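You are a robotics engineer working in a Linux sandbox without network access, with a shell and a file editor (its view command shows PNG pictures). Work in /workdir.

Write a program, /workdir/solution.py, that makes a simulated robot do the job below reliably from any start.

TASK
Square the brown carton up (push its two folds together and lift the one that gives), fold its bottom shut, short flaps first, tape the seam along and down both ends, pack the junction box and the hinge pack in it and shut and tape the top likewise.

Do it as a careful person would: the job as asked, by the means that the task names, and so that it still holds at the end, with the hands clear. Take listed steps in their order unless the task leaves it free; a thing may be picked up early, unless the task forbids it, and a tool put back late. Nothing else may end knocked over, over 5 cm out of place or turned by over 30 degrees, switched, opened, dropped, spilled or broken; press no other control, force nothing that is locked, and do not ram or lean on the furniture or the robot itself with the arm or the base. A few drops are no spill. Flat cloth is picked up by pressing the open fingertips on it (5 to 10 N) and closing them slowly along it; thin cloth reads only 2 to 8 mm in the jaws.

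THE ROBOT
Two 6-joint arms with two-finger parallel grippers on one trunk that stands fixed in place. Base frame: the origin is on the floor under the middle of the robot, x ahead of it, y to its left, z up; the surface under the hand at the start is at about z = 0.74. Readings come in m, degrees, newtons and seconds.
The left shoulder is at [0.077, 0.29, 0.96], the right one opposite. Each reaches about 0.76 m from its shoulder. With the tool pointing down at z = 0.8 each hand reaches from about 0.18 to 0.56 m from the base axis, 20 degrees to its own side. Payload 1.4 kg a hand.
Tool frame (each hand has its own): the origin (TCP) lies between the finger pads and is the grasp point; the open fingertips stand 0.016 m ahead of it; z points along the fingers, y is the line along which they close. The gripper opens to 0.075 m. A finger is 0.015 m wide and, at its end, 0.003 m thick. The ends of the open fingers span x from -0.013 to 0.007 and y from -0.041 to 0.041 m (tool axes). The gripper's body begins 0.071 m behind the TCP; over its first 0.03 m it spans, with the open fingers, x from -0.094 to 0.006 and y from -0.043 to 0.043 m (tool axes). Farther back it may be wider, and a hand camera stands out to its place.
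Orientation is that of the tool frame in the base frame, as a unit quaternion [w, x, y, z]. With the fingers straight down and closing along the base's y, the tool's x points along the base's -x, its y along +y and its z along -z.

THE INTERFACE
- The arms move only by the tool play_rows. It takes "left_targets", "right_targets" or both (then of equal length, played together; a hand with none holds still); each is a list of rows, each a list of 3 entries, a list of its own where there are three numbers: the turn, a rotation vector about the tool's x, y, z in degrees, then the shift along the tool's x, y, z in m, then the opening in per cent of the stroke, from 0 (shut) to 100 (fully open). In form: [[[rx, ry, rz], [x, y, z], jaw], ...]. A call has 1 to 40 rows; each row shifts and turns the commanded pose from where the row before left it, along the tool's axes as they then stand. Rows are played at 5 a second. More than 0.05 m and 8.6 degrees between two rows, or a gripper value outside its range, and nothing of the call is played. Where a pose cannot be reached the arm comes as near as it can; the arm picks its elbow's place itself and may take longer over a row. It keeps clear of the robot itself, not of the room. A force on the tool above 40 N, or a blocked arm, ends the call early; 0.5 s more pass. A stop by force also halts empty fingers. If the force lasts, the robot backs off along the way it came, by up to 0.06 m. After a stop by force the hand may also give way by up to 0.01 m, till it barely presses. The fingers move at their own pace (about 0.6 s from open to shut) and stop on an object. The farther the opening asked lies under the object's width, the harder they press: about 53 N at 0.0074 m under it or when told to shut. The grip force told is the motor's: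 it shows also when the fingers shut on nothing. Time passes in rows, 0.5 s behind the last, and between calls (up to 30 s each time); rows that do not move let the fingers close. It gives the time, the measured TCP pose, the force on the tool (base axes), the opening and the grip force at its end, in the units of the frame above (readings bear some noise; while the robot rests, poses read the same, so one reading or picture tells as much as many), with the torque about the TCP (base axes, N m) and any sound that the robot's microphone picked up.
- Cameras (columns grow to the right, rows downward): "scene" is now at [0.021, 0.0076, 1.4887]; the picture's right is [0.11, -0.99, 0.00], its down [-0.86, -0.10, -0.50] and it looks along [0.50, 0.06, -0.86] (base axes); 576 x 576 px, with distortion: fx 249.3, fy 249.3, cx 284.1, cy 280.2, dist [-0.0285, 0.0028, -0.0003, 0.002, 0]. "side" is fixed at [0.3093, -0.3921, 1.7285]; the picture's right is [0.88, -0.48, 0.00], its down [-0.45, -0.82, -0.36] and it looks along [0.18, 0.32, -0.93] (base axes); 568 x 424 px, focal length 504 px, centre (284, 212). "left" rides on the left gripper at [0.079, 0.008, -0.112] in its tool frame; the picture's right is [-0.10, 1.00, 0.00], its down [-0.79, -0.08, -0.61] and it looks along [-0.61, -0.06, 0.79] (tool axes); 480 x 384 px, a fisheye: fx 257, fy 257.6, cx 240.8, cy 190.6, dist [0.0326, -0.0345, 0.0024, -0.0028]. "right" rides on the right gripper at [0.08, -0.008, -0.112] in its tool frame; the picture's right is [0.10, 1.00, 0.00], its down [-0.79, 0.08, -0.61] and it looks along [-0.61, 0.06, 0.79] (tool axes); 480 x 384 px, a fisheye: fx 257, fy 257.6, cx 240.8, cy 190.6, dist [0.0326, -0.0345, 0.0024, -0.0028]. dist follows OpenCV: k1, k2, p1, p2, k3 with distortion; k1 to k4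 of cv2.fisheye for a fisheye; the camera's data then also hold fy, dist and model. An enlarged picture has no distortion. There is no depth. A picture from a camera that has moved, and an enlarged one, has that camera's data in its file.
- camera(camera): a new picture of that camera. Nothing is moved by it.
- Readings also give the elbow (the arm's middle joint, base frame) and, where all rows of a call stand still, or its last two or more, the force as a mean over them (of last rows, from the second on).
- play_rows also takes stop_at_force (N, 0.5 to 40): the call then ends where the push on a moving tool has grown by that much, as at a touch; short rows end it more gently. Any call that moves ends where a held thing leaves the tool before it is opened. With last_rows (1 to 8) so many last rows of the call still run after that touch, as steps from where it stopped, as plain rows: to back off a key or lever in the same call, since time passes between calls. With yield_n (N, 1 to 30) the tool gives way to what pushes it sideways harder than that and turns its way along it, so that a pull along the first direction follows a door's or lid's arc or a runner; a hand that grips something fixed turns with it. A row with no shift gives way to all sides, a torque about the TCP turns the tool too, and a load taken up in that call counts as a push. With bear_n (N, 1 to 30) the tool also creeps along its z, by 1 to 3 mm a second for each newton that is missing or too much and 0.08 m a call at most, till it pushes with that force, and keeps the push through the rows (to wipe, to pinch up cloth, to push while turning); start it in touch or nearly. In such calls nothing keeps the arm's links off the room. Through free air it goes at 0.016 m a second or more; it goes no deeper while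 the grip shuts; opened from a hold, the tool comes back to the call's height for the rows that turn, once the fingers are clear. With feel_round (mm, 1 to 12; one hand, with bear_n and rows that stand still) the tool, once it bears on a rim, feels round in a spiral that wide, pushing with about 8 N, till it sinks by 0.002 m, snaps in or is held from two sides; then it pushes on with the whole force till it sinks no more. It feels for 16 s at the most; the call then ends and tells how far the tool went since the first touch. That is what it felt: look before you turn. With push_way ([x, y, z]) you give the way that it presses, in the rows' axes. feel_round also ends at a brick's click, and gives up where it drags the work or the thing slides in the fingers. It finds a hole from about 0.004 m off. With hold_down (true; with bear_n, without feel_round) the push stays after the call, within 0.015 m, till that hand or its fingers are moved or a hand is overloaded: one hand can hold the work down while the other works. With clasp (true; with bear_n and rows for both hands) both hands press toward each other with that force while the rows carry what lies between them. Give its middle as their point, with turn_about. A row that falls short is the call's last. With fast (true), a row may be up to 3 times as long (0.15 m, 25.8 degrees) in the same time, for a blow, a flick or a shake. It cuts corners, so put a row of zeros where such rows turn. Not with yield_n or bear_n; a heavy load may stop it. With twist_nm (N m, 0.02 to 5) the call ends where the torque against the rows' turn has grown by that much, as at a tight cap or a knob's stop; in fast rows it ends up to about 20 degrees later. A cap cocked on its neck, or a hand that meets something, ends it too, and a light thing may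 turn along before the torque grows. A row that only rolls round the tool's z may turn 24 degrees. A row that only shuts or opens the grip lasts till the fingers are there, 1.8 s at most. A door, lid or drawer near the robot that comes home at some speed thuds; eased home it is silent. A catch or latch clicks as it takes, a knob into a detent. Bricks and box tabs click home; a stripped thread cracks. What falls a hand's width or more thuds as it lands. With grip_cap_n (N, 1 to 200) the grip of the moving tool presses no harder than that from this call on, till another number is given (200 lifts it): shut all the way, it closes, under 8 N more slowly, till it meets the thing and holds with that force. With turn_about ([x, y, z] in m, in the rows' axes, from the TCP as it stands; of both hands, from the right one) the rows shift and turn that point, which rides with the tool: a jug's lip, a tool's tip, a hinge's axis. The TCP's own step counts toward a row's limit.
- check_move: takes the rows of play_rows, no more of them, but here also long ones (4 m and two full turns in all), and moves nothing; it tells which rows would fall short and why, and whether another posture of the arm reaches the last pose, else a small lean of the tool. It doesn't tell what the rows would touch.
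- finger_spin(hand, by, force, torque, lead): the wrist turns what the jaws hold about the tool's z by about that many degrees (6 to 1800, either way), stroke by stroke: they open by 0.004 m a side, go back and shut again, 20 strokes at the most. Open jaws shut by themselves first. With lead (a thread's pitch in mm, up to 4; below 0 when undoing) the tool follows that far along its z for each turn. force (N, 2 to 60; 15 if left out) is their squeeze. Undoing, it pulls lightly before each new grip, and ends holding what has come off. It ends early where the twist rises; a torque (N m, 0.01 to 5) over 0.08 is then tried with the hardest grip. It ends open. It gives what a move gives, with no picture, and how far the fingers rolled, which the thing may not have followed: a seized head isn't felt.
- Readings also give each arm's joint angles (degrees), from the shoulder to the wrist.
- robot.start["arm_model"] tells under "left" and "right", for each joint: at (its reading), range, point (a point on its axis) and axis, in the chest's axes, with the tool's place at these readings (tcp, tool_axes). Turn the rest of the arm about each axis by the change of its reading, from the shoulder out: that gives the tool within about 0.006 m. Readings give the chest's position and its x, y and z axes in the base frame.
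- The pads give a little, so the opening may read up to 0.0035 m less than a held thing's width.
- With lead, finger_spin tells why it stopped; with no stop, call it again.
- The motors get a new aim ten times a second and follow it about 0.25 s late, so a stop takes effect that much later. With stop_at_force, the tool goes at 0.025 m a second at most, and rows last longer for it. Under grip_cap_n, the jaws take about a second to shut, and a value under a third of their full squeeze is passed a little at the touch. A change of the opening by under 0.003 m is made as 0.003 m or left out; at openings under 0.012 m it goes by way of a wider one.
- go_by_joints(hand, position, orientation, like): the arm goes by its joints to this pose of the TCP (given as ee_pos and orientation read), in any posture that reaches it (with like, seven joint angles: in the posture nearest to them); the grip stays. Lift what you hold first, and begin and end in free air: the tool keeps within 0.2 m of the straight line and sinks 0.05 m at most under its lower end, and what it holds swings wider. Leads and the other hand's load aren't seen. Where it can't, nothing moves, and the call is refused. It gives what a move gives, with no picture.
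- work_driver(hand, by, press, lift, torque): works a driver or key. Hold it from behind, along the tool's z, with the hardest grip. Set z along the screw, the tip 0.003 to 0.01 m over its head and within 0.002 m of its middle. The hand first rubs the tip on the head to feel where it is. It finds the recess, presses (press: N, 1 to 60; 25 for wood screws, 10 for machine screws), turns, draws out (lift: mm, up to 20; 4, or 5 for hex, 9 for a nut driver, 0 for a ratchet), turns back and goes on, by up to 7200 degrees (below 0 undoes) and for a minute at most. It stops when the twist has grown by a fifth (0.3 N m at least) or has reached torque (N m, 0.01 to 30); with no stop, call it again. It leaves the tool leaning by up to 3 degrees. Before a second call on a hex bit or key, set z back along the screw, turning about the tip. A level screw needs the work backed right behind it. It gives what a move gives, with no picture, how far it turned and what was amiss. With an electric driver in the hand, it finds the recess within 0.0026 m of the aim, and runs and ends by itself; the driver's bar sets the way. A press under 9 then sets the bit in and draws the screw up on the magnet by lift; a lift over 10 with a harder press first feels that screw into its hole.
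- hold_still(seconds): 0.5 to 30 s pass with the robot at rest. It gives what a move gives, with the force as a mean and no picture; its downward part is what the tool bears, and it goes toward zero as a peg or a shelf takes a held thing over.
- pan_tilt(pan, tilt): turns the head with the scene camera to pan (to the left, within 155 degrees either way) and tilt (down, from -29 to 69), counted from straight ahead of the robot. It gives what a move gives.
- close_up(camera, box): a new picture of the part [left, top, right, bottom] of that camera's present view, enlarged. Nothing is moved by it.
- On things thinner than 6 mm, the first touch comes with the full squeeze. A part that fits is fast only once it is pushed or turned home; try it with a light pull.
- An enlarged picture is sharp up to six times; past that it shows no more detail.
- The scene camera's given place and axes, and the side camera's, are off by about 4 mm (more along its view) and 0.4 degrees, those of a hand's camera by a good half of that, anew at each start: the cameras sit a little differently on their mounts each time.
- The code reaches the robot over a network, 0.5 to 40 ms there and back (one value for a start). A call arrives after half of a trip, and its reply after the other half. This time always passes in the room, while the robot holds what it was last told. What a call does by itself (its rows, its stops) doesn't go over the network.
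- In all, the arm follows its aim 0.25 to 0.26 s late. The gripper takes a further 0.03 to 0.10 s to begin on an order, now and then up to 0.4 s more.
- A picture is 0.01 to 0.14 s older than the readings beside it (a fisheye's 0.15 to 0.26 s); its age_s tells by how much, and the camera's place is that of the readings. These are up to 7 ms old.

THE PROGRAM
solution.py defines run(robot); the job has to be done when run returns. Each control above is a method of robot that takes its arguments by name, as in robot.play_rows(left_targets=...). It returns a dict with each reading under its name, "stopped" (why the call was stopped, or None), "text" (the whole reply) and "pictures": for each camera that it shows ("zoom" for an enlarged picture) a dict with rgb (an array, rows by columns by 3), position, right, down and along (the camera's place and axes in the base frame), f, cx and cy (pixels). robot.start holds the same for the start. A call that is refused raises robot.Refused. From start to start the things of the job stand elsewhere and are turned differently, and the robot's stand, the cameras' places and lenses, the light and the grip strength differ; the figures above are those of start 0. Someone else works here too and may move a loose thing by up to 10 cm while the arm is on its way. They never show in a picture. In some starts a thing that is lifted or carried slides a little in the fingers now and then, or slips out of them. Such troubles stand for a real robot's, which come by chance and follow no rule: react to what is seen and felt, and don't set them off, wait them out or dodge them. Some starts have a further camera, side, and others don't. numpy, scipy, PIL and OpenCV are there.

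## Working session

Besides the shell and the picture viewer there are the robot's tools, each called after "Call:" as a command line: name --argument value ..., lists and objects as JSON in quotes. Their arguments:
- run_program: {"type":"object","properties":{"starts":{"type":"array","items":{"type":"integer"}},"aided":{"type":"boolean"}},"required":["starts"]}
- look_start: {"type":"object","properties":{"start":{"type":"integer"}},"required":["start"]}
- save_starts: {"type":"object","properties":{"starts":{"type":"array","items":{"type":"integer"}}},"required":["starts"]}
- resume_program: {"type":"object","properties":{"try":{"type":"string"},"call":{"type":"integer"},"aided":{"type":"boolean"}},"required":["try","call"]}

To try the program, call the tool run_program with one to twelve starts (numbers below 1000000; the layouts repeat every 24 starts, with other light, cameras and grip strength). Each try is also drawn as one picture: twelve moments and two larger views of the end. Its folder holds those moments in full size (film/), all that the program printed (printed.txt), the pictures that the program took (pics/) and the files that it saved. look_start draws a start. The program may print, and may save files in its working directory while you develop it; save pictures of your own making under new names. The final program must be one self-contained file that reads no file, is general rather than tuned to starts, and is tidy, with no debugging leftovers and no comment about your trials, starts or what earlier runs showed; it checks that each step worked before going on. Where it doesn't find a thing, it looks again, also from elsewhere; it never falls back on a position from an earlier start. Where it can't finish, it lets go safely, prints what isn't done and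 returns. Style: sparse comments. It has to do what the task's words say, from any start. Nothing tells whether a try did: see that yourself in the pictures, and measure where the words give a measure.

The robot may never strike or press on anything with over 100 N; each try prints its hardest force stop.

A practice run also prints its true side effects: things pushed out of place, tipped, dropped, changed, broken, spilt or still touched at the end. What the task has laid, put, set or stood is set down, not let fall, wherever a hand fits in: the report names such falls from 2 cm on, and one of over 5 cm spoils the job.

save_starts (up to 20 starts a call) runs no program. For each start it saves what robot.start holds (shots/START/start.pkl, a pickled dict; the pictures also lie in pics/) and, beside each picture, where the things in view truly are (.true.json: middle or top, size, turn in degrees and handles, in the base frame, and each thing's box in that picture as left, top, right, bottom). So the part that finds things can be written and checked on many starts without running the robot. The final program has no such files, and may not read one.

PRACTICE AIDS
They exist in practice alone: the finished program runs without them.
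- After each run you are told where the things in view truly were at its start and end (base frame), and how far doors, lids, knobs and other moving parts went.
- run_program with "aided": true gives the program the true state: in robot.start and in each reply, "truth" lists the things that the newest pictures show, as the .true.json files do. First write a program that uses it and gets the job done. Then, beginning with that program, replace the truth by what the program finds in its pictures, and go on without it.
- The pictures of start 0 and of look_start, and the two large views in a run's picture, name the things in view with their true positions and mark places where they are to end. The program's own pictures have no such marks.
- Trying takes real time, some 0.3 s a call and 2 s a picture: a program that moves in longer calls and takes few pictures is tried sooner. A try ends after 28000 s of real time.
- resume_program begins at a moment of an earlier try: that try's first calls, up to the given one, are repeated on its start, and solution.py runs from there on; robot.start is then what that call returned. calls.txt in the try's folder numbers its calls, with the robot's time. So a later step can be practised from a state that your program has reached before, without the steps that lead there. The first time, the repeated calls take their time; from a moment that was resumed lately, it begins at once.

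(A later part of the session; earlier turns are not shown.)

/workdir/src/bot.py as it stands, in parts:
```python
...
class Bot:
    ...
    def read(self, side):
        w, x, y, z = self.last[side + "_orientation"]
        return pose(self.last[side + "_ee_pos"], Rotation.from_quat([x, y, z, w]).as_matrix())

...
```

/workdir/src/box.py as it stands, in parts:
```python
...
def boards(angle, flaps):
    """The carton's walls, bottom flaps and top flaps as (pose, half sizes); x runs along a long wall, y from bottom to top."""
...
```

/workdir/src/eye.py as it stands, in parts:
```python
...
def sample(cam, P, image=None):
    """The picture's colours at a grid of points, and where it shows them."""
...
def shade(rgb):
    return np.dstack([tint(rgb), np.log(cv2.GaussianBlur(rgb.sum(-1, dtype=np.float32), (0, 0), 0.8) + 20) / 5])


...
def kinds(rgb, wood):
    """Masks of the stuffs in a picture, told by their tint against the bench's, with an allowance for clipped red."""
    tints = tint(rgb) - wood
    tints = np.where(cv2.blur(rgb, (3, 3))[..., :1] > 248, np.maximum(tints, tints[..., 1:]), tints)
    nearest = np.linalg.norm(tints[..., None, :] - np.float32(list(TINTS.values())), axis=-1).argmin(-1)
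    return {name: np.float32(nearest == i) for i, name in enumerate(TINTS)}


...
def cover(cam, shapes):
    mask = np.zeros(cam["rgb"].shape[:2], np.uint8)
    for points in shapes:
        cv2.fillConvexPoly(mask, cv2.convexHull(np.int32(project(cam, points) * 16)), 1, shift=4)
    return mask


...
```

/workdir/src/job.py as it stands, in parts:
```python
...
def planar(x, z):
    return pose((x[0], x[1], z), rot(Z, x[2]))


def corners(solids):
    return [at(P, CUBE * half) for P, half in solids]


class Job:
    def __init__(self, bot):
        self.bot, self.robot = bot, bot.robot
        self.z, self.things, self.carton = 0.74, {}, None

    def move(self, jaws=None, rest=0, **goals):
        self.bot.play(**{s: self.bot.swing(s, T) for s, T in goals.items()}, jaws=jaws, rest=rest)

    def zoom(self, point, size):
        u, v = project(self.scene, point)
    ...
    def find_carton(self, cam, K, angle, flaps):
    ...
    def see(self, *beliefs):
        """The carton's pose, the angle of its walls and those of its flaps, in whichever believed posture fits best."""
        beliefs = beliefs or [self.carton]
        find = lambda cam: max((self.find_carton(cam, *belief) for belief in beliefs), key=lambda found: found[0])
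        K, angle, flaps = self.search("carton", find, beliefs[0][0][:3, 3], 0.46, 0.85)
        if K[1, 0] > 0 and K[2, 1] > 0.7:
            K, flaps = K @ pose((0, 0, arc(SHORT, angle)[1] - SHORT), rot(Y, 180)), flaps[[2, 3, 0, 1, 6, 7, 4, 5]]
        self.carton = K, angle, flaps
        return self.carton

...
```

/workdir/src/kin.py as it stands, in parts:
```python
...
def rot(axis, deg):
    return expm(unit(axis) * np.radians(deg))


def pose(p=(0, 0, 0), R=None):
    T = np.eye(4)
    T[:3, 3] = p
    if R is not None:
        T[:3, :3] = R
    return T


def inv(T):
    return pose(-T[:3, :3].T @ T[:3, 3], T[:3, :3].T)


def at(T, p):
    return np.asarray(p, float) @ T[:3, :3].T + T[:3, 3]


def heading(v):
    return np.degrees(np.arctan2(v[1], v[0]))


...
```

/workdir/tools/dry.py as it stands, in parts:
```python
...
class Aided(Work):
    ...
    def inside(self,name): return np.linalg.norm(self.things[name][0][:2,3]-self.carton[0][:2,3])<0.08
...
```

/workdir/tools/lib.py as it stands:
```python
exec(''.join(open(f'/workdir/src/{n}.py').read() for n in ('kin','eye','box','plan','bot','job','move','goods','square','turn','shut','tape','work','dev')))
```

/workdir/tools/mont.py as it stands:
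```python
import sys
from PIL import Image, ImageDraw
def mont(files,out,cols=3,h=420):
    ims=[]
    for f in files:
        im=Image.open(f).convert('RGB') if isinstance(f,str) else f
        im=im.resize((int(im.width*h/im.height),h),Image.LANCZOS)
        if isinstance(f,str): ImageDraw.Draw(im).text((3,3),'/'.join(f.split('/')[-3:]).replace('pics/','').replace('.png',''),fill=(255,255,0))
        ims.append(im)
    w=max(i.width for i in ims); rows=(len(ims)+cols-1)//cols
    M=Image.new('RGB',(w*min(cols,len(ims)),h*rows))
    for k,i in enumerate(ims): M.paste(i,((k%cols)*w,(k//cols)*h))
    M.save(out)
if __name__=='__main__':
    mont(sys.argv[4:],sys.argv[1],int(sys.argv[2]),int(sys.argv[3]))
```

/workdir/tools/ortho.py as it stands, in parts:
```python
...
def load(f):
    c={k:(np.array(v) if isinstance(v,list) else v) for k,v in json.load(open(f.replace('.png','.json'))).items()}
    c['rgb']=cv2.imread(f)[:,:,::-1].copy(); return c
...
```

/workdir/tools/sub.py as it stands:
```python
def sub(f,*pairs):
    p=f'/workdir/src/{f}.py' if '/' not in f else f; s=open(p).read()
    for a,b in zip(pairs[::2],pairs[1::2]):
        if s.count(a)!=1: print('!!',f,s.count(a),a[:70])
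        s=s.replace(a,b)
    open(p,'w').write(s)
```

View /workdir/v/a.png

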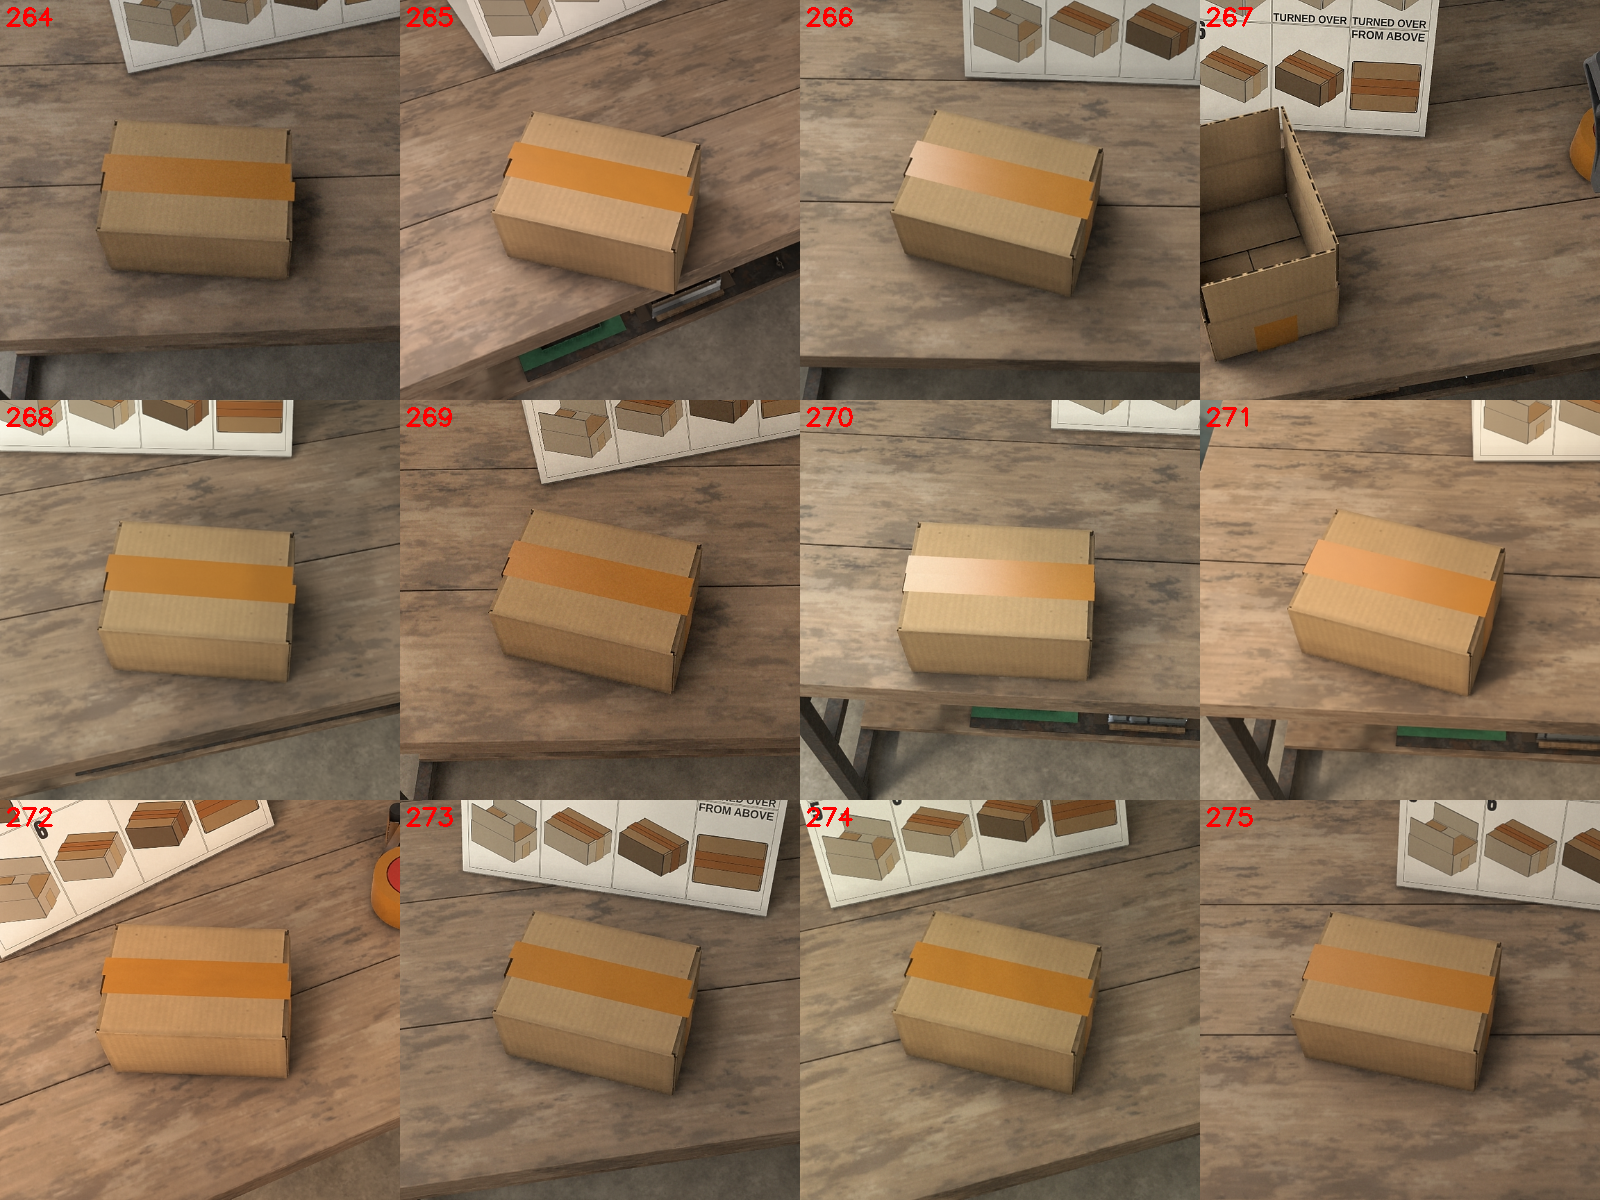

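View /workdir/runs/175_start267/film.png

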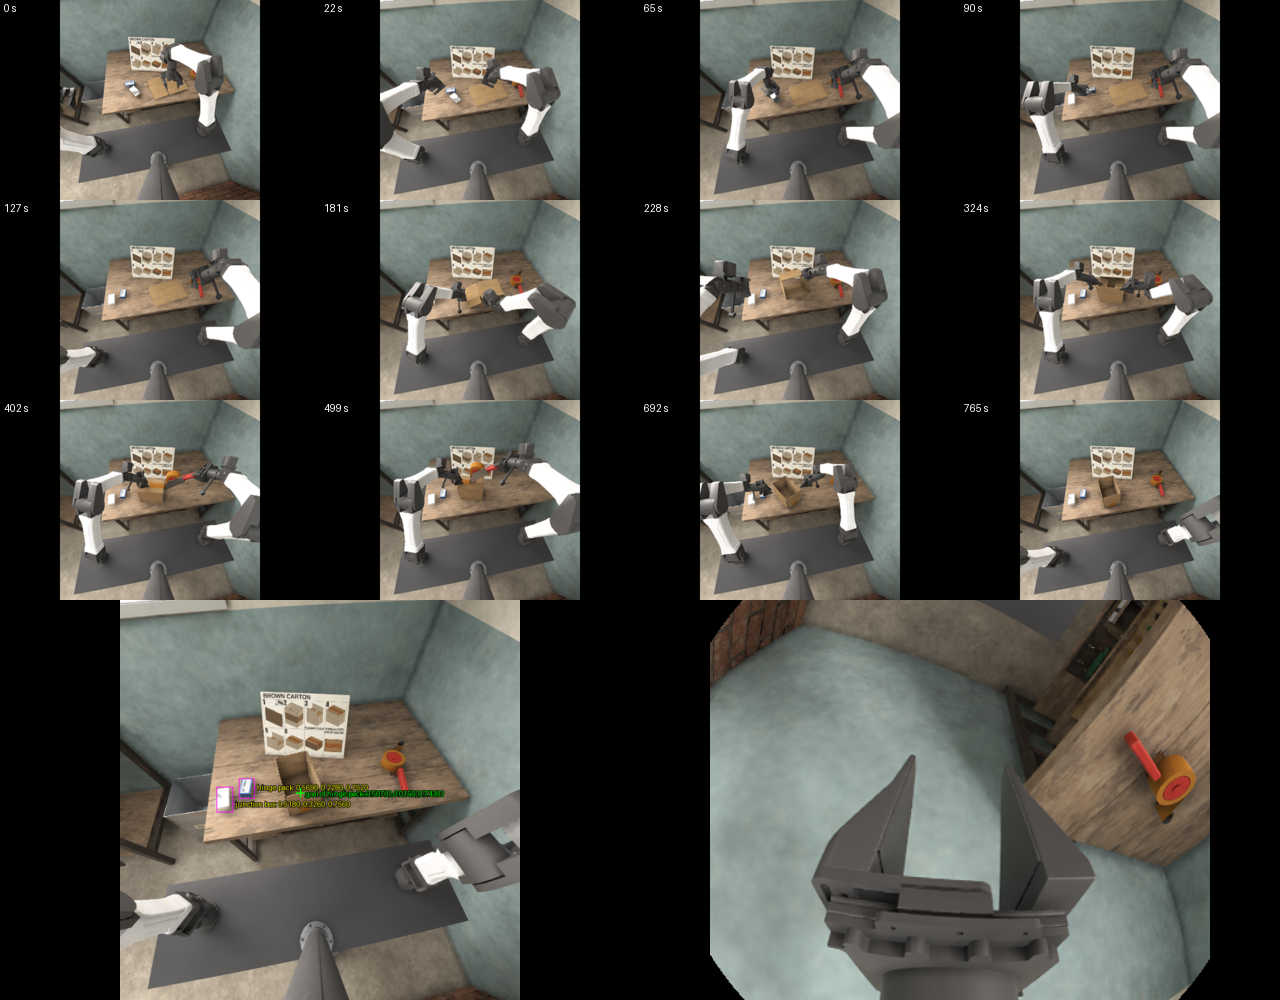

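```bash
cd /workdir && ls runs/175_start267/pics/*.png | tail -22 | xargs -n1 basename | tr '\n' ' '; grep -n close_up runs/175_start267/calls.txt | tail -18 | tr '\n' ' '; python3 tools/mont.py v/a.png 6 270 $(ls runs/175_start267/pics/*.png | tail -18)
```

```text
337_zoom.png 339_zoom.png 341_zoom.png 363_zoom.png 371_zoom.png 373_zoom.png 377_zoom.png 382_zoom.png 385_zoom.png 397_zoom.png 400_zoom.png 406_zoom.png 409_zoom.png 421_zoom.png 424_zoom.png 427_zoom.png 432_zoom.png 436_zoom.png 447_zoom.png 448_zoom.png 460_zoom.png 461_zoom.png 329:329 547.4 s close_up 331:331 551.5 s close_up 334:334 561.2 s close_up 339:339 572.5 s close_up 342:342 579.9 s close_up 353:353 609.0 s close_up 356:356 617.9 s close_up 361:361 628.2 s close_up 364:364 634.9 s close_up 375:375 662.0 s close_up 378:378 669.9 s close_up 381:381 677.0 s close_up 386:386 688.2 s close_up 389:389 695.6 s close_up 400:400 724.8 s close_up 401:401 725.6 s close_up 412:412 753.9 s close_up 413:413 754.7 s close_up 
```

View /workdir/v/a.png

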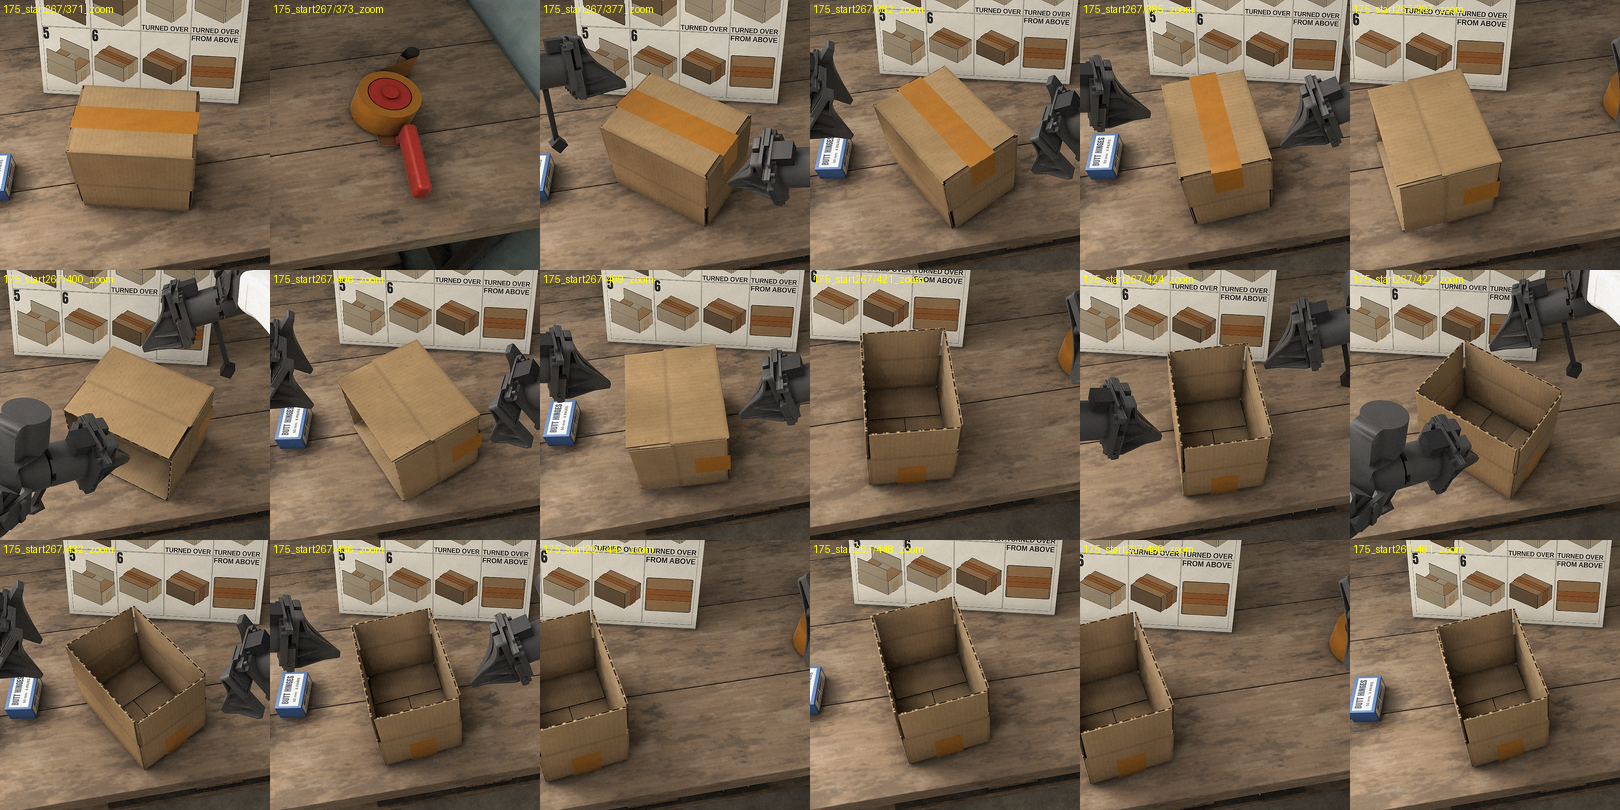

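```bash
cd /workdir && cat src/box.py; grep -n "def \|^[A-Z]" src/eye.py; sed -n '/^def sample/,/^def /p;/^def shade/,/^def /p;/^def tint/,/^def /p;/^def seek/,/^def /p;/^def kinds/,/^def /p' src/eye.py; grep -n "self.see(.\+)" src/*.py | cut -c1-160; ls runs/*/see*.pkl | cut -d/ -f2 | cut -d_ -f1 | uniq -c | tr '\n' ' '
```

```text
LONG, SHORT, FLAP, BOARD = 0.2, 0.14, 0.0714, 0.0035
CREASES = (0.0456, 0.0418)
HEIGHT = CREASES[0] + BOARD / 2


def boards(angle, flaps):
    """The carton's walls, bottom flaps and top flaps as (pose, half sizes); x runs along a long wall, y from bottom to top."""
    c, s = arc(SHORT, angle)
    a, b = vec(-LONG - c, 0, -SHORT) / 2, vec(LONG - c, 0, -SHORT) / 2
    ring = [a, b, b + vec(c, 0, s), a + vec(c, 0, s), a]
    walls, lids = [], []
    for i in range(4):
        along = unit(ring[i + 1] - ring[i])
        W = pose((ring[i] + ring[i + 1]) / 2, frame(np.cross(along, Y), Y)) @ pose(-Z * BOARD / 2)
        walls.append((W, vec((LONG, SHORT)[i % 2] / 2, CREASES[i % 2], BOARD / 2)))
    for i, bend in enumerate(flaps):
        (W, half), end = walls[i % 4], 1 if i > 3 else -1
        lids.append((W @ pose(Y * end * half[1], rot(X, end * bend)) @ pose(Y * end * FLAP / 2), vec(half[0] - 0.003, FLAP / 2, BOARD / 2)))
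    return walls + lids


def upended(K, angle, flaps):
    """The same carton, its other end counted as the top."""
    return K @ pose(R=rot(Z, 180)), 180 - angle, flaps[[4, 7, 6, 5, 0, 3, 2, 1]]


def bent(flaps, changes):
    return np.array([changes.get(i, a) for i, a in enumerate(flaps)], float)
3:def view(cam):
7:def placed(cam, T):
11:def project(cam, P):
28:def sample(cam, P, image=None):
39:CELL = 0.00125
40:CORNER = vec(0.1, -0.85)
43:def grid(z):
48:def mosaic(cams, z):
57:def grain(rgb):
62:def nudged(T, d):
66:def locate(cam, top, z, usable, reaches=(44, 8, 3)):
98:def truer(side, q, arm):
104:def joints(side, T, arm):
109:def calibrate(scene, z, shots, doubt):
114:    def errors(x, side, q, mount, cam, points, pixels):
134:TINTS = dict(wood=(0, 0), card=(0.045, 0.14), tape=(0.29, 0.62), red=(0.62, -0.14), grey=(-0.11, -0.125), blue=(-0.3, -0.38))
137:def tint(rgb):
141:def shade(rgb):
145:def commonest(tints):
153:def kinds(rgb, wood):
161:def front_edge(top, stuff, start):
176:def cover(cam, shapes):
183:def covered(cam, shapes, weight):
188:def contrast(cam, ring):
198:def lifted(cam, pixel, z):
203:def climb(score, x, steps):
209:def seek(cam, score, clue, middle, size, yaws, tries=1):
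222:def slip(side, q, arm):
229:def nearness(cam, P, half):
237:def edges(cam):
def sample(cam, P, image=None):
    """The picture's colours at a grid of points, and where it shows them."""
    uv = project(cam, P).astype(np.float32)
    image = cam["rgb"] if image is None else image
    h, w = image.shape[:2]
    seen = (uv[..., 0] > 1) & (uv[..., 0] < w - 2) & (uv[..., 1] > 1) & (uv[..., 1] < h - 2)
    if cam.get("model") == "fisheye":
        seen &= np.hypot(uv[..., 0] - cam["cx"], uv[..., 1] - cam["cy"]) < cam["f"]
    return cv2.remap(image, uv[..., 0], uv[..., 1], cv2.INTER_LINEAR, borderMode=cv2.BORDER_REPLICATE), seen


CELL = 0.00125
CORNER = vec(0.1, -0.85)


def grid(z):
def tint(rgb):
    return -np.diff(np.log(cv2.GaussianBlur(rgb.astype(np.float32), (0, 0), 1.3) + 3))


def shade(rgb):
def shade(rgb):
    return np.dstack([tint(rgb), np.log(cv2.GaussianBlur(rgb.sum(-1, dtype=np.float32), (0, 0), 0.8) + 20) / 5])


def commonest(tints):
def kinds(rgb, wood):
    """Masks of the stuffs in a picture, told by their tint against the bench's, with an allowance for clipped red."""
    tints = tint(rgb) - wood
    tints = np.where(cv2.blur(rgb, (3, 3))[..., :1] > 248, np.maximum(tints, tints[..., 1:]), tints)
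    nearest = np.linalg.norm(tints[..., None, :] - np.float32(list(TINTS.values())), axis=-1).argmin(-1)
    return {name: np.float32(nearest == i) for i, name in enumerate(TINTS)}


def front_edge(top, stuff, start):
def seek(cam, score, clue, middle, size, yaws, tries=1):
    """The x, y and yaw with the best score, for a thing whose middle lies near one of the plainest blobs of the clue."""
    wide, steps, found = int(size * cam["f"] / (cam["position"][2] - middle[2] + 0.08)), vec(0.012, 0.012, 8), []
    near, far = (cv2.blur(clue, (k * wide,) * 2, borderType=cv2.BORDER_CONSTANT) for k in (1, 3))
    blobs = cv2.blur(near - far, (wide // 2,) * 2)
    for n in range(tries):
        pixel = cv2.minMaxLoc(blobs)[3]
        cv2.circle(blobs, pixel, wide * 2 // 3, 0, -1)
        starts = [vec(*(lifted(cam, pixel, middle[2]) - rot(Z, yaw) @ middle)[:2], yaw) for yaw in yaws]
        found += [climb(score, x, steps) for x in sorted(starts, key=score)[-2 if n else -3:]]
    return climb(score, max(found, key=lambda one: one[0])[1], -steps / 3)


def slip(side, q, arm):
src/goods.py:110:            inside = lambda P, K=self.see()[0]: distance(P[:3, 3], [(K, vec(LONG, 1, SHORT) / 2)]) < 0
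src/square.py:67:            way = self.flat_way(self.see()[0])
src/square.py:151:            return self.see(self.carton, (K, before, flaps))[1]
src/turn.py:153:            self.see(self.carton, lying)
src/turn.py:163:            self.see(self.carton, standing)
     28 096       8 097       4 098       4 099       3 100       4 101     102 102      68 103     154 105     117 106      13 110      36 112     197 113       2 116       4 117       3 118     355 119     502 121      16 122     533 123       4 124       4 125     570 126     546 127       2 128      10 129       2 132       6 133     233 134     360 135      89 141       5 142     318 143     192 144     109 146     302 147      49 153      47 154     110 155     148 157      15 159      64 161     163 162       1 164       4 165       2 166       3 167      16 168      59 170     410 172     404 173       2 174 
```

```bash
cd /workdir && nproc && cat > /tmp/t3.py <<'EOF'
exec(open('/workdir/tools/lib.py').read())
import glob, multiprocessing as mp
cv2.setNumThreads(1)
class F(Work):
    def __init__(s): pass
def one(f):
    d=pickle.load(open(f,'rb'))
    B=d['beliefs']
    if len(B)<2 or (B[0][0][2,1]>0.7)==(B[1][0][2,1]>0.7): return
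    j=F(); j.z=d['z']; j.wood=d['wood']; j.leaflet=d['leaflet']
    cam=d['cam']; clear=1-cover(cam,corners([j.leaflet])); cam=dict(cam,shade=shade(cam['rgb']),**{k:m*clear for k,m in kinds(cam['rgb'],j.wood).items()})
    B2=sorted(B,key=lambda b:b[0][2,1])
    fits=[j.find_carton(cam,*b) for b in B2]
    out=[]
    for s,K,a,fl in fits:
        pts=at(K,corners(boards(a,fl))).reshape(-1,3); top=pts[pts[:,2]>pts[:,2].max()-0.012]
        T=pose(R=rot(Z,heading(K[:3,0]))); loc=at(inv(T),top); lo,hi=loc.min(0)+0.02,loc.max(0)-0.02
        P=at(T,[[(u,v,pts[:,2].max()) for u in np.linspace(lo[0],hi[0],30)] for v in np.linspace(lo[1],hi[1],30)])
        S=sample(cam,P,cam['shade'])[0].reshape(-1,3)
        out.append(S.std(0))
    kind='lay' if B[1][0][2,1]>0.7 else 'stand2' if B[0][2][0]>45 else 'stand1'
    return f,kind,abs(d['truth'][0][2,1])>0.7,[x[0] for x in fits],out
fs=[f for f in sorted(glob.glob('runs/*/see*.pkl')) if int(f[5:8])>=119]
with mp.Pool(4) as p: R=[r for r in p.map(one,fs,20) if r]
pickle.dump(R,open('/tmp/t3.pkl','wb'))
for kind in ('stand1','lay','stand2'):
    for up in (False,True):
        r=[x for x in R if x[1]==kind and x[2]==up]
        if not r: continue
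        pc=lambda v: np.percentile(v,[0,10,50,90,100]).round(3)
        print(kind,'up' if up else 'lying',len(r),'lying-standing',pc([x[3][0]-x[3][1] for x in r]),'std lying fit',pc([np.linalg.norm(x[4][0]) for x in r]),'std standing fit',pc([np.linalg.norm(x[4][1]) for x in r]))
EOF
timeout 560 python3 /tmp/t3.py
```

```text
2
stand1 lying 5 lying-standing [0.078 0.079 0.084 0.095 0.096] std lying fit [0.058 0.059 0.06  0.069 0.075] std standing fit [0.068 0.071 0.082 0.083 0.083]
stand1 up 144 lying-standing [-0.083 -0.063 -0.044 -0.032 -0.012] std lying fit [0.01  0.012 0.015 0.035 0.095] std standing fit [0.066 0.072 0.08  0.09  0.1  ]
lay lying 78 lying-standing [0.004 0.027 0.049 0.075 0.091] std lying fit [0.009 0.01  0.012 0.015 0.02 ] std standing fit [0.01  0.011 0.015 0.043 0.061]
stand2 up 78 lying-standing [-0.045 -0.033 -0.028 -0.02  -0.013] std lying fit [0.056 0.071 0.083 0.098 0.107] std standing fit [0.057 0.072 0.086 0.102 0.111]
```

```bash
cd /workdir && python3 - <<'EOF'
exec(open('tools/sub.py').read())
sub('/workdir/src/job.py',
'''        find = lambda cam: max((self.find_carton(cam, *belief) for belief in beliefs), key=lambda found: found[0])
''','''        tipped = len({K[2, 1] > 0.7 for K, _, _ in beliefs}) > 1
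        find = lambda cam: max((self.find_carton(cam, *belief) for belief in beliefs), key=lambda found: found[0] + tipped * top_fit(cam, *found[1:]))
''',
'''class Job:
''','''def top_fit(cam, K, angle, flaps):
    """How well the carton's upper face suits this posture: lying, it shows a blank wall there; standing, its tape or its inside."""
    top = at(K, corners(boards(angle, flaps.clip(0))))[..., 2].max()
    face = [[(u, v, 0) for u in np.linspace(-0.08, 0.08, 30)] for v in np.linspace(-0.036, 0.036, 20)]
    spread = np.linalg.norm(sample(cam, at(planar((*K[:2, 3], heading(K[:3, 0])), top), face), cam["shade"])[0].std((0, 1)))
    return 2 * (min(spread, 0.06) - 0.03) * (1 if K[2, 1] > 0.7 else -1)


class Job:
''')
s=open('/tmp/t3.py').read()
a=s.index('    out=[]'); b=s.index("    kind=")
s=s[:a]+"    out=[top_fit(cam,*x[1:]) for x in fits]\n"+s[b:]
s=s.replace("'std lying fit',pc([np.linalg.norm(x[4][0]) for x in r]),'std standing fit',pc([np.linalg.norm(x[4][1]) for x in r])","'tf',pc([x[4][0] for x in r]),pc([x[4][1] for x in r]),'new',pc([x[3][0]-x[3][1]+x[4][0]-x[4][1] for x in r])")
s=s.replace("fs=[f for f in sorted(glob.glob('runs/*/see*.pkl')) if int(f[5:8])>=119]","fs=[r[0] for r in pickle.load(open('/tmp/t3.pkl','rb'))]").replace("pickle.dump(R,open('/tmp/t3.pkl','wb'))","").replace("Pool(4)","Pool(2)")
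open('/tmp/t4.py','w').write(s)
EOF
timeout 560 python3 /tmp/t4.py
```

```text
stand1 lying 5 lying-standing [0.078 0.079 0.084 0.095 0.096] tf [0.038 0.038 0.039 0.041 0.042] [-0.003 -0.001  0.018  0.046  0.06 ] new [0.077 0.083 0.117 0.122 0.123]
stand1 up 144 lying-standing [-0.083 -0.063 -0.044 -0.032 -0.012] tf [-0.06  -0.06  -0.058 -0.035 -0.025] [0.054 0.06  0.06  0.06  0.06 ] new [-0.203 -0.176 -0.158 -0.136 -0.101]
lay lying 78 lying-standing [0.004 0.027 0.049 0.075 0.091] tf [0.03  0.036 0.041 0.044 0.047] [-0.041 -0.039 -0.037 -0.032 -0.027] new [0.062 0.103 0.126 0.153 0.167]
stand2 up 78 lying-standing [-0.045 -0.033 -0.028 -0.02  -0.013] tf [-0.06  -0.06  -0.06  -0.06  -0.053] [0.051 0.06  0.06  0.06  0.06 ] new [-0.164 -0.153 -0.148 -0.139 -0.126]
```

```bash
cd /workdir && python3 - <<'EOF'
s=open('/tmp/t4.py').read()
s=s.replace("    cam=d['cam'];","    al=sorted(glob.glob(f[:f.rindex('/')]+'/see*.pkl'),key=lambda n:int(n.split('see')[-1][:-4])); d=dict(pickle.load(open(al[al.index(f)-1],'rb')))\n    cam=d['cam'];")
open('/tmp/t5.py','w').write(s)
EOF
timeout 560 python3 /tmp/t5.py; cat src/goods.py | sed -n 1,160p
```

```text
stand1 lying 149 lying-standing [0.064 0.075 0.093 0.118 0.143] tf [0.026 0.037 0.042 0.046 0.049] [-0.039 -0.002  0.017  0.051  0.06 ] new [0.043 0.076 0.122 0.153 0.188]
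lay up 78 lying-standing [-0.112 -0.102 -0.075 -0.039 -0.03 ] tf [-0.06  -0.06  -0.06  -0.06  -0.028] [0.049 0.06  0.06  0.06  0.06 ] new [-0.232 -0.222 -0.194 -0.158 -0.15 ]
stand2 lying 78 lying-standing [-0.     0.024  0.049  0.078  0.098] tf [0.03  0.036 0.041 0.044 0.047] [-0.041 -0.039 -0.037 -0.032 -0.027] new [0.057 0.1   0.127 0.158 0.177]


def lowered(P):
    return [shifted(P, Z * h) for h in (0.04, 0.012, 0)]


class Packer(Mover):
    """Handles the things that go into the carton."""

    filled = 0.002

    def parking(self, name, zones):
        """The best place for a thing in the left hand's reach that leaves the zones free and room for the other, and by how much it beats the present one."""
        places, outlines, cost = self.places(name, zones)
        for other in self.things.keys() - {name}:
            later, _, price = self.places(other, zones)
            few = np.r_[0, np.argsort(price)[:300:2]]
            crowding = 2 * np.maximum([0.04 - distance(outlines, [(P, self.things[other][1] - X * 0.015)]).min(1) for P in later[few]], 0)
            cost += crowding[0] + (crowding + price[few, None]).min(0)
        return places[1 + cost[1:].argmin()], cost[0] - cost[1:].min()

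    def draw(self, name):
        """Draws a thing that no grip serves along the bench under the pad of the upper finger, to where it is nearer or has more room."""
        bot, (P, half), solids, options = self.bot, self.things[name], self.around(*self.carton, but=name), []
        home = {s: unit((BASE[s] - P[:3, 3]) * (1, 1, 0)) for s in SIDES}
        for s in SIDES:
            pulls = [rot(Z, turn) @ unit(home["left"] + 0.3 * home[s]) * length for turn in range(0, 360, 30) for length in (0.09, 0.06)]
            pull = pulls[self.faults(np.array([shifted(P, pull) for pull in pulls]), half, solids[4:] + self.block(0.045))[1].argmin()]
            for aside, lean, flip in product(range(-40, 41, 20), (30, 40, 50, 60), (1, -1)):
                back, gap = rot(Z, aside) @ home[s], min(0.045, (2 * half[2] - 0.009) / arc(1, lean)[1])
                p = P[:3, 3] + Z * half[2] + back * max(0, min(half[:2] / (abs(back @ P[:3, :2]) + 1e-9)) - arc(gap, lean)[0])
                pad, R = vec(0, -flip * gap / 2, 0.016), down(heading(-back) + flip * 90, lean, heading(-back))
                ends = np.array([tip(p + d, R, pad) for d in (Z * 0.035 + back * 0.012, ORIGIN, pull)])
                options.append((min(ease(s, ends, solids[1:] + self.block(), gap).min(), 0.5) - lean / 60 - abs(aside) / 200, s, pad, pull, ends))
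        score, s, pad, pull, (over, on, end) = max(options, key=lambda option: option[0]); print("draw", s, round(score, 2), pull.round(3), on[:3, 2].round(2))
        if score < -2.5:
            raise Halt(f"no hand gets at the {name}")
        self.travel(solids + [(P, half)], {s: abs(pad[1]) / 0.000375}, **{**REST, s: shifted(over, pull * self.upright())})
        bot.go(s, over, shifted(over, -Z * 0.03), shifted(on, Z * 0.005), shifted(on, -Z * 0.006), pressing(s, on, -Z * 4, pad), speed=0.04, rest=1); gt(name, s, pad)
        bot.go(s, *[pressing(s, T, unit(pull) * 2 - Z * 5, pad) for T in (on, end)], speed=0.05); gt(name, s, pad)
        bot.go(s, bot.hand(s), shifted(bot.hand(s), Z * 0.06))
        self.things[name] = shifted(P, pull * 0.9), half

    def slots(self, K, half, far):
        """Ways of a thing onto the carton's floor along its far or near wall, leaned to give the fingers room."""
        floor = pose(at(K, -Y * (CREASES[1] - BOARD / 2)), rot(Z, heading(K[:3, 0])))
        across = np.cross(K[:3, 3] - BASE["left"], Z)
        ends = [floor @ pose((u, far * (0.033 - half[1]), 0.003), rot(X, far * lean)) @ pose((0, far * half[1], half[2]))
                for u in (-0.03, -0.022) for lean in (12, 16, 20)]
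        return [[blend(pose(at(floor, (-0.012, 0, 0.225)), rot(across, lean) @ Q[:3, :3]), Q, t) for t in (0, 0.5, 0.85, 1)]
                for lean in (15, 30, 45) for Q in ends]

    def grasp(self, P, half, ways, solids):
        """The best grip across a thing's width for taking it from P along one of the ways."""
        options = [(along, lean, flip) for along in (0, -0.012, 0.012, -0.024) for lean in range(-24, 62, 6) for flip in (0, 180)]
        grips = np.array([pose(R=rot(Z, flip)) @ pose((along, 0, half[2] - 0.007 - abs(lean) / 8000), down(0, lean)) for along, lean, flip in options])
        alike = P, P @ pose(R=rot(Z, 180))
        take = np.min([[ease("left", shifted(Q, Z * h) @ grips, solids, 0.075) for Q in alike] for h in (0, 0.05)], 0)
        score = np.array([np.min([take.max(0), *(ease("left", Q @ grips, solids, 2 * half[1] + 0.008) for Q in way)], 0) for way in ways])
        way, grip = np.unravel_index(np.argmax(np.minimum(score, 0.7) - [abs(along) * 8 + abs(lean) / 500 for along, lean, _ in options]), score.shape); print("grasp", score[way, grip].round(2), way, options[grip])
        return score[way, grip], alike[take[:, grip].argmax()], grips[grip], ways[way]

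    def carry(self, name, ways, snug=ORIGIN):
        """Takes a thing along one of the ways with the left hand and sets it down. False if no grip serves."""
        bot, (P, half), solids = self.bot, self.things[name], self.around(*self.carton, but=name)
        score, P, grip, way = self.grasp(P, half, ways, solids)
        if score < 0.2:
            return False
        self.travel(solids + [(P, half)], dict(left=100), right=REST["right"], left=shifted(P, Z * 0.05) @ grip)
        cam = self.glance("left")
        if cv2.mean(cam["wood"], cover(cam, [at(P, CUBE[1::2] * half)]))[0] > 0.35:
            raise Stopped("the thing has been moved")
        bot.go("left", P @ grip, speed=0.07)
        bot.grip("left", 0, grip_cap_n=18); st("taken", "left")
        if abs(bot.opening("left") - 2 * half[1]) > 0.008:
            raise Stopped("the grip has missed")
        bot.load["left"], bot.cargo["left"] = (1.3, inv(grip)[:3, 3]), at(inv(grip), CUBE * half)
        try:
            self.set_down(name, grip, way, solids, snug)
        except Stopped:
            if not bot.jaw["left"] and bot.opening("left") > 0.02:
                self.set_down(name, grip, lowered(P), solids)
            raise
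        return True

    def park(self, name, zones, anyway=False):
        for _ in range(6):
            self.travel(self.around(*self.carton), left=PARK["left"], right=REST["right"])
            self.good(name)
            Q, gain = self.parking(name, zones)
            if gain < 0.015 and not anyway:
                return
            with self.guarded():
                if self.carry(name, [lowered(Q)]):
                    anyway = False
                else:
                    self.draw(name)

    def pack(self, name, far):
        """A thing counts as packed on two of three signs: it was let go inside, the carton looks fuller, it is gone from the bench."""
        for _ in tries(6, f"the {name} does not go into the carton"):
            self.travel(self.around(*self.carton), left=PARK["left"])
            K = self.see()[0]
            with self.guarded():
                if not self.carry(name, self.slots(K, self.good(name)[1], far), K[:3, :3] @ (-0.005, 0, -0.013 * far)):
                    self.park(name, self.block(0.045), anyway=True)
                    continue
            area = self.contents()
            self.stand_back()
            inside = lambda P, K=self.see()[0]: distance(P[:3, 3], [(K, vec(LONG, 1, SHORT) / 2)]) < 0
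            score, P, _ = self.find_good(self.overview(-0.1), name); print("signs", inside(self.things[name][0]), round(score, 2), inside(P))
            if sum((inside(self.things[name][0]), area > self.filled + 0.0008, score < 1.1 or inside(P))) > 1:
                self.filled = area
                del self.things[name]; gt(name)
                return

    def set_down(self, name, grip, way, solids, snug=ORIGIN):
        bot = self.bot
        bot.go("left", shifted(bot.hand("left"), Z * 0.035))
        self.travel(solids, left=way[0] @ grip)
        bot.go("left", *[Q @ grip for Q in way[1:-1]], speed=0.08)
        bot.go("left", *[shifted(way[-1], snug + Z * h) @ grip for h in (way[-2][2, 3] - way[-1][2, 3], 0)], speed=0.03); st("down", "left")
        if bot.opening("left") < 0.02:
            raise Stopped("the thing has left the hand")
        bot.load["left"], bot.cargo["left"] = (0.0, TIP), np.zeros((0, 3))
        self.things[name] = way[-1], self.things[name][1]
        bot.grip("left", min(100, (bot.opening("left") + 0.009) / 0.00075))
        bot.go("left", bot.cmd["left"] @ pose(-Z * 0.03), speed=0.04)
        bot.go("left", *[Q @ grip @ pose(-Z * 0.015) for Q in way[-3::-1]])

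    def contents(self):
        """The area of what lies in the carton, as the left hand's camera sees it from above."""
        K = self.carton[0]
        self.aim("left", K[:3, 3], 0.32)
        cam = self.glance("left"); cv2.imwrite(f"in{self.robot.n}.png", cam["rgb"][..., ::-1])
        floor = at(K, np.dstack(np.broadcast_arrays(np.linspace(-0.09, 0.09, 90), -0.008, np.linspace(-0.07, 0.07, 70)[:, None])))
        area = np.prod(sample(cam, floor, cam["grey"] + cam["blue"]), 0).sum() * 0.002 ** 2; print("contents", round(area, 4))
        return area

    def places(self, name, zones):
        """Places for a thing, the present one first, its outline at each, and what speaks against each."""
        P, half = self.things[name]
        spots = grid(self.z + half[2])[120:500:8, 680::8].reshape(-1, 3)
        places = np.array([P] + [pose(p, rot(Z, heading(p - BASE["left"]))) for p in spots])
        outlines, cost = self.faults(places, half, zones)
        return places, outlines, cost + 0.01 * np.linalg.norm((places - P)[:, :3, 3], axis=1)

    def faults(self, places, half, zones):
        """A thing's outlines at some places, and how much each lacks in reach and in distance from the bench's edges and the zones."""
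        outlines = carried(places, np.r_[CUBE[::2], [Y, -Y]] * half * (1, 1, 0) - Z * half[2])
        x, y, _ = np.moveaxis(at(inv(self.bench), outlines), -1, 0)
        far = np.linalg.norm((places[:, :3, 3] - BASE["left"])[:, :2], axis=1)
        lacks = [0.02 - np.minimum(x, -y).min(1), abs(far - 0.47) - 0.12,
                 0.025 - distance(outlines, zones).min(1), 0.04 - distance(outlines, [self.leaflet]).min(1)]
        return outlines, np.maximum(lacks, 0).T @ (4, 1, 1, 2) + 0.02 * abs(far - 0.45)
```

```bash
cd /workdir && for d in runs/175_*; do echo $d $(grep go_by_joints $d/calls.txt | cut -d' ' -f1,2 | tr '\n' ';'); done; cat runs/175_start271/printed.txt | head; python3 tools/final.py
```

```text
runs/175_start264
runs/175_start265
runs/175_start266 74 116.5;75 117.3;
runs/175_start267
runs/175_start268
runs/175_start269
runs/175_start270
runs/175_start271 116 202.6;117 203.3;
runs/175_start272 367 626.2;368 626.9;
runs/175_start273 192 358.1;193 358.8;210 400.0;211 400.7;227 440.9;228 441.6;243 476.1;244 476.9;
runs/175_start274 451 802.7;452 803.4;
runs/175_start275
2048 lines; (120, 157) (140, 43) (160, 0) (180, 0) semicolons []
undefined set()
unknown attrs set()
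```

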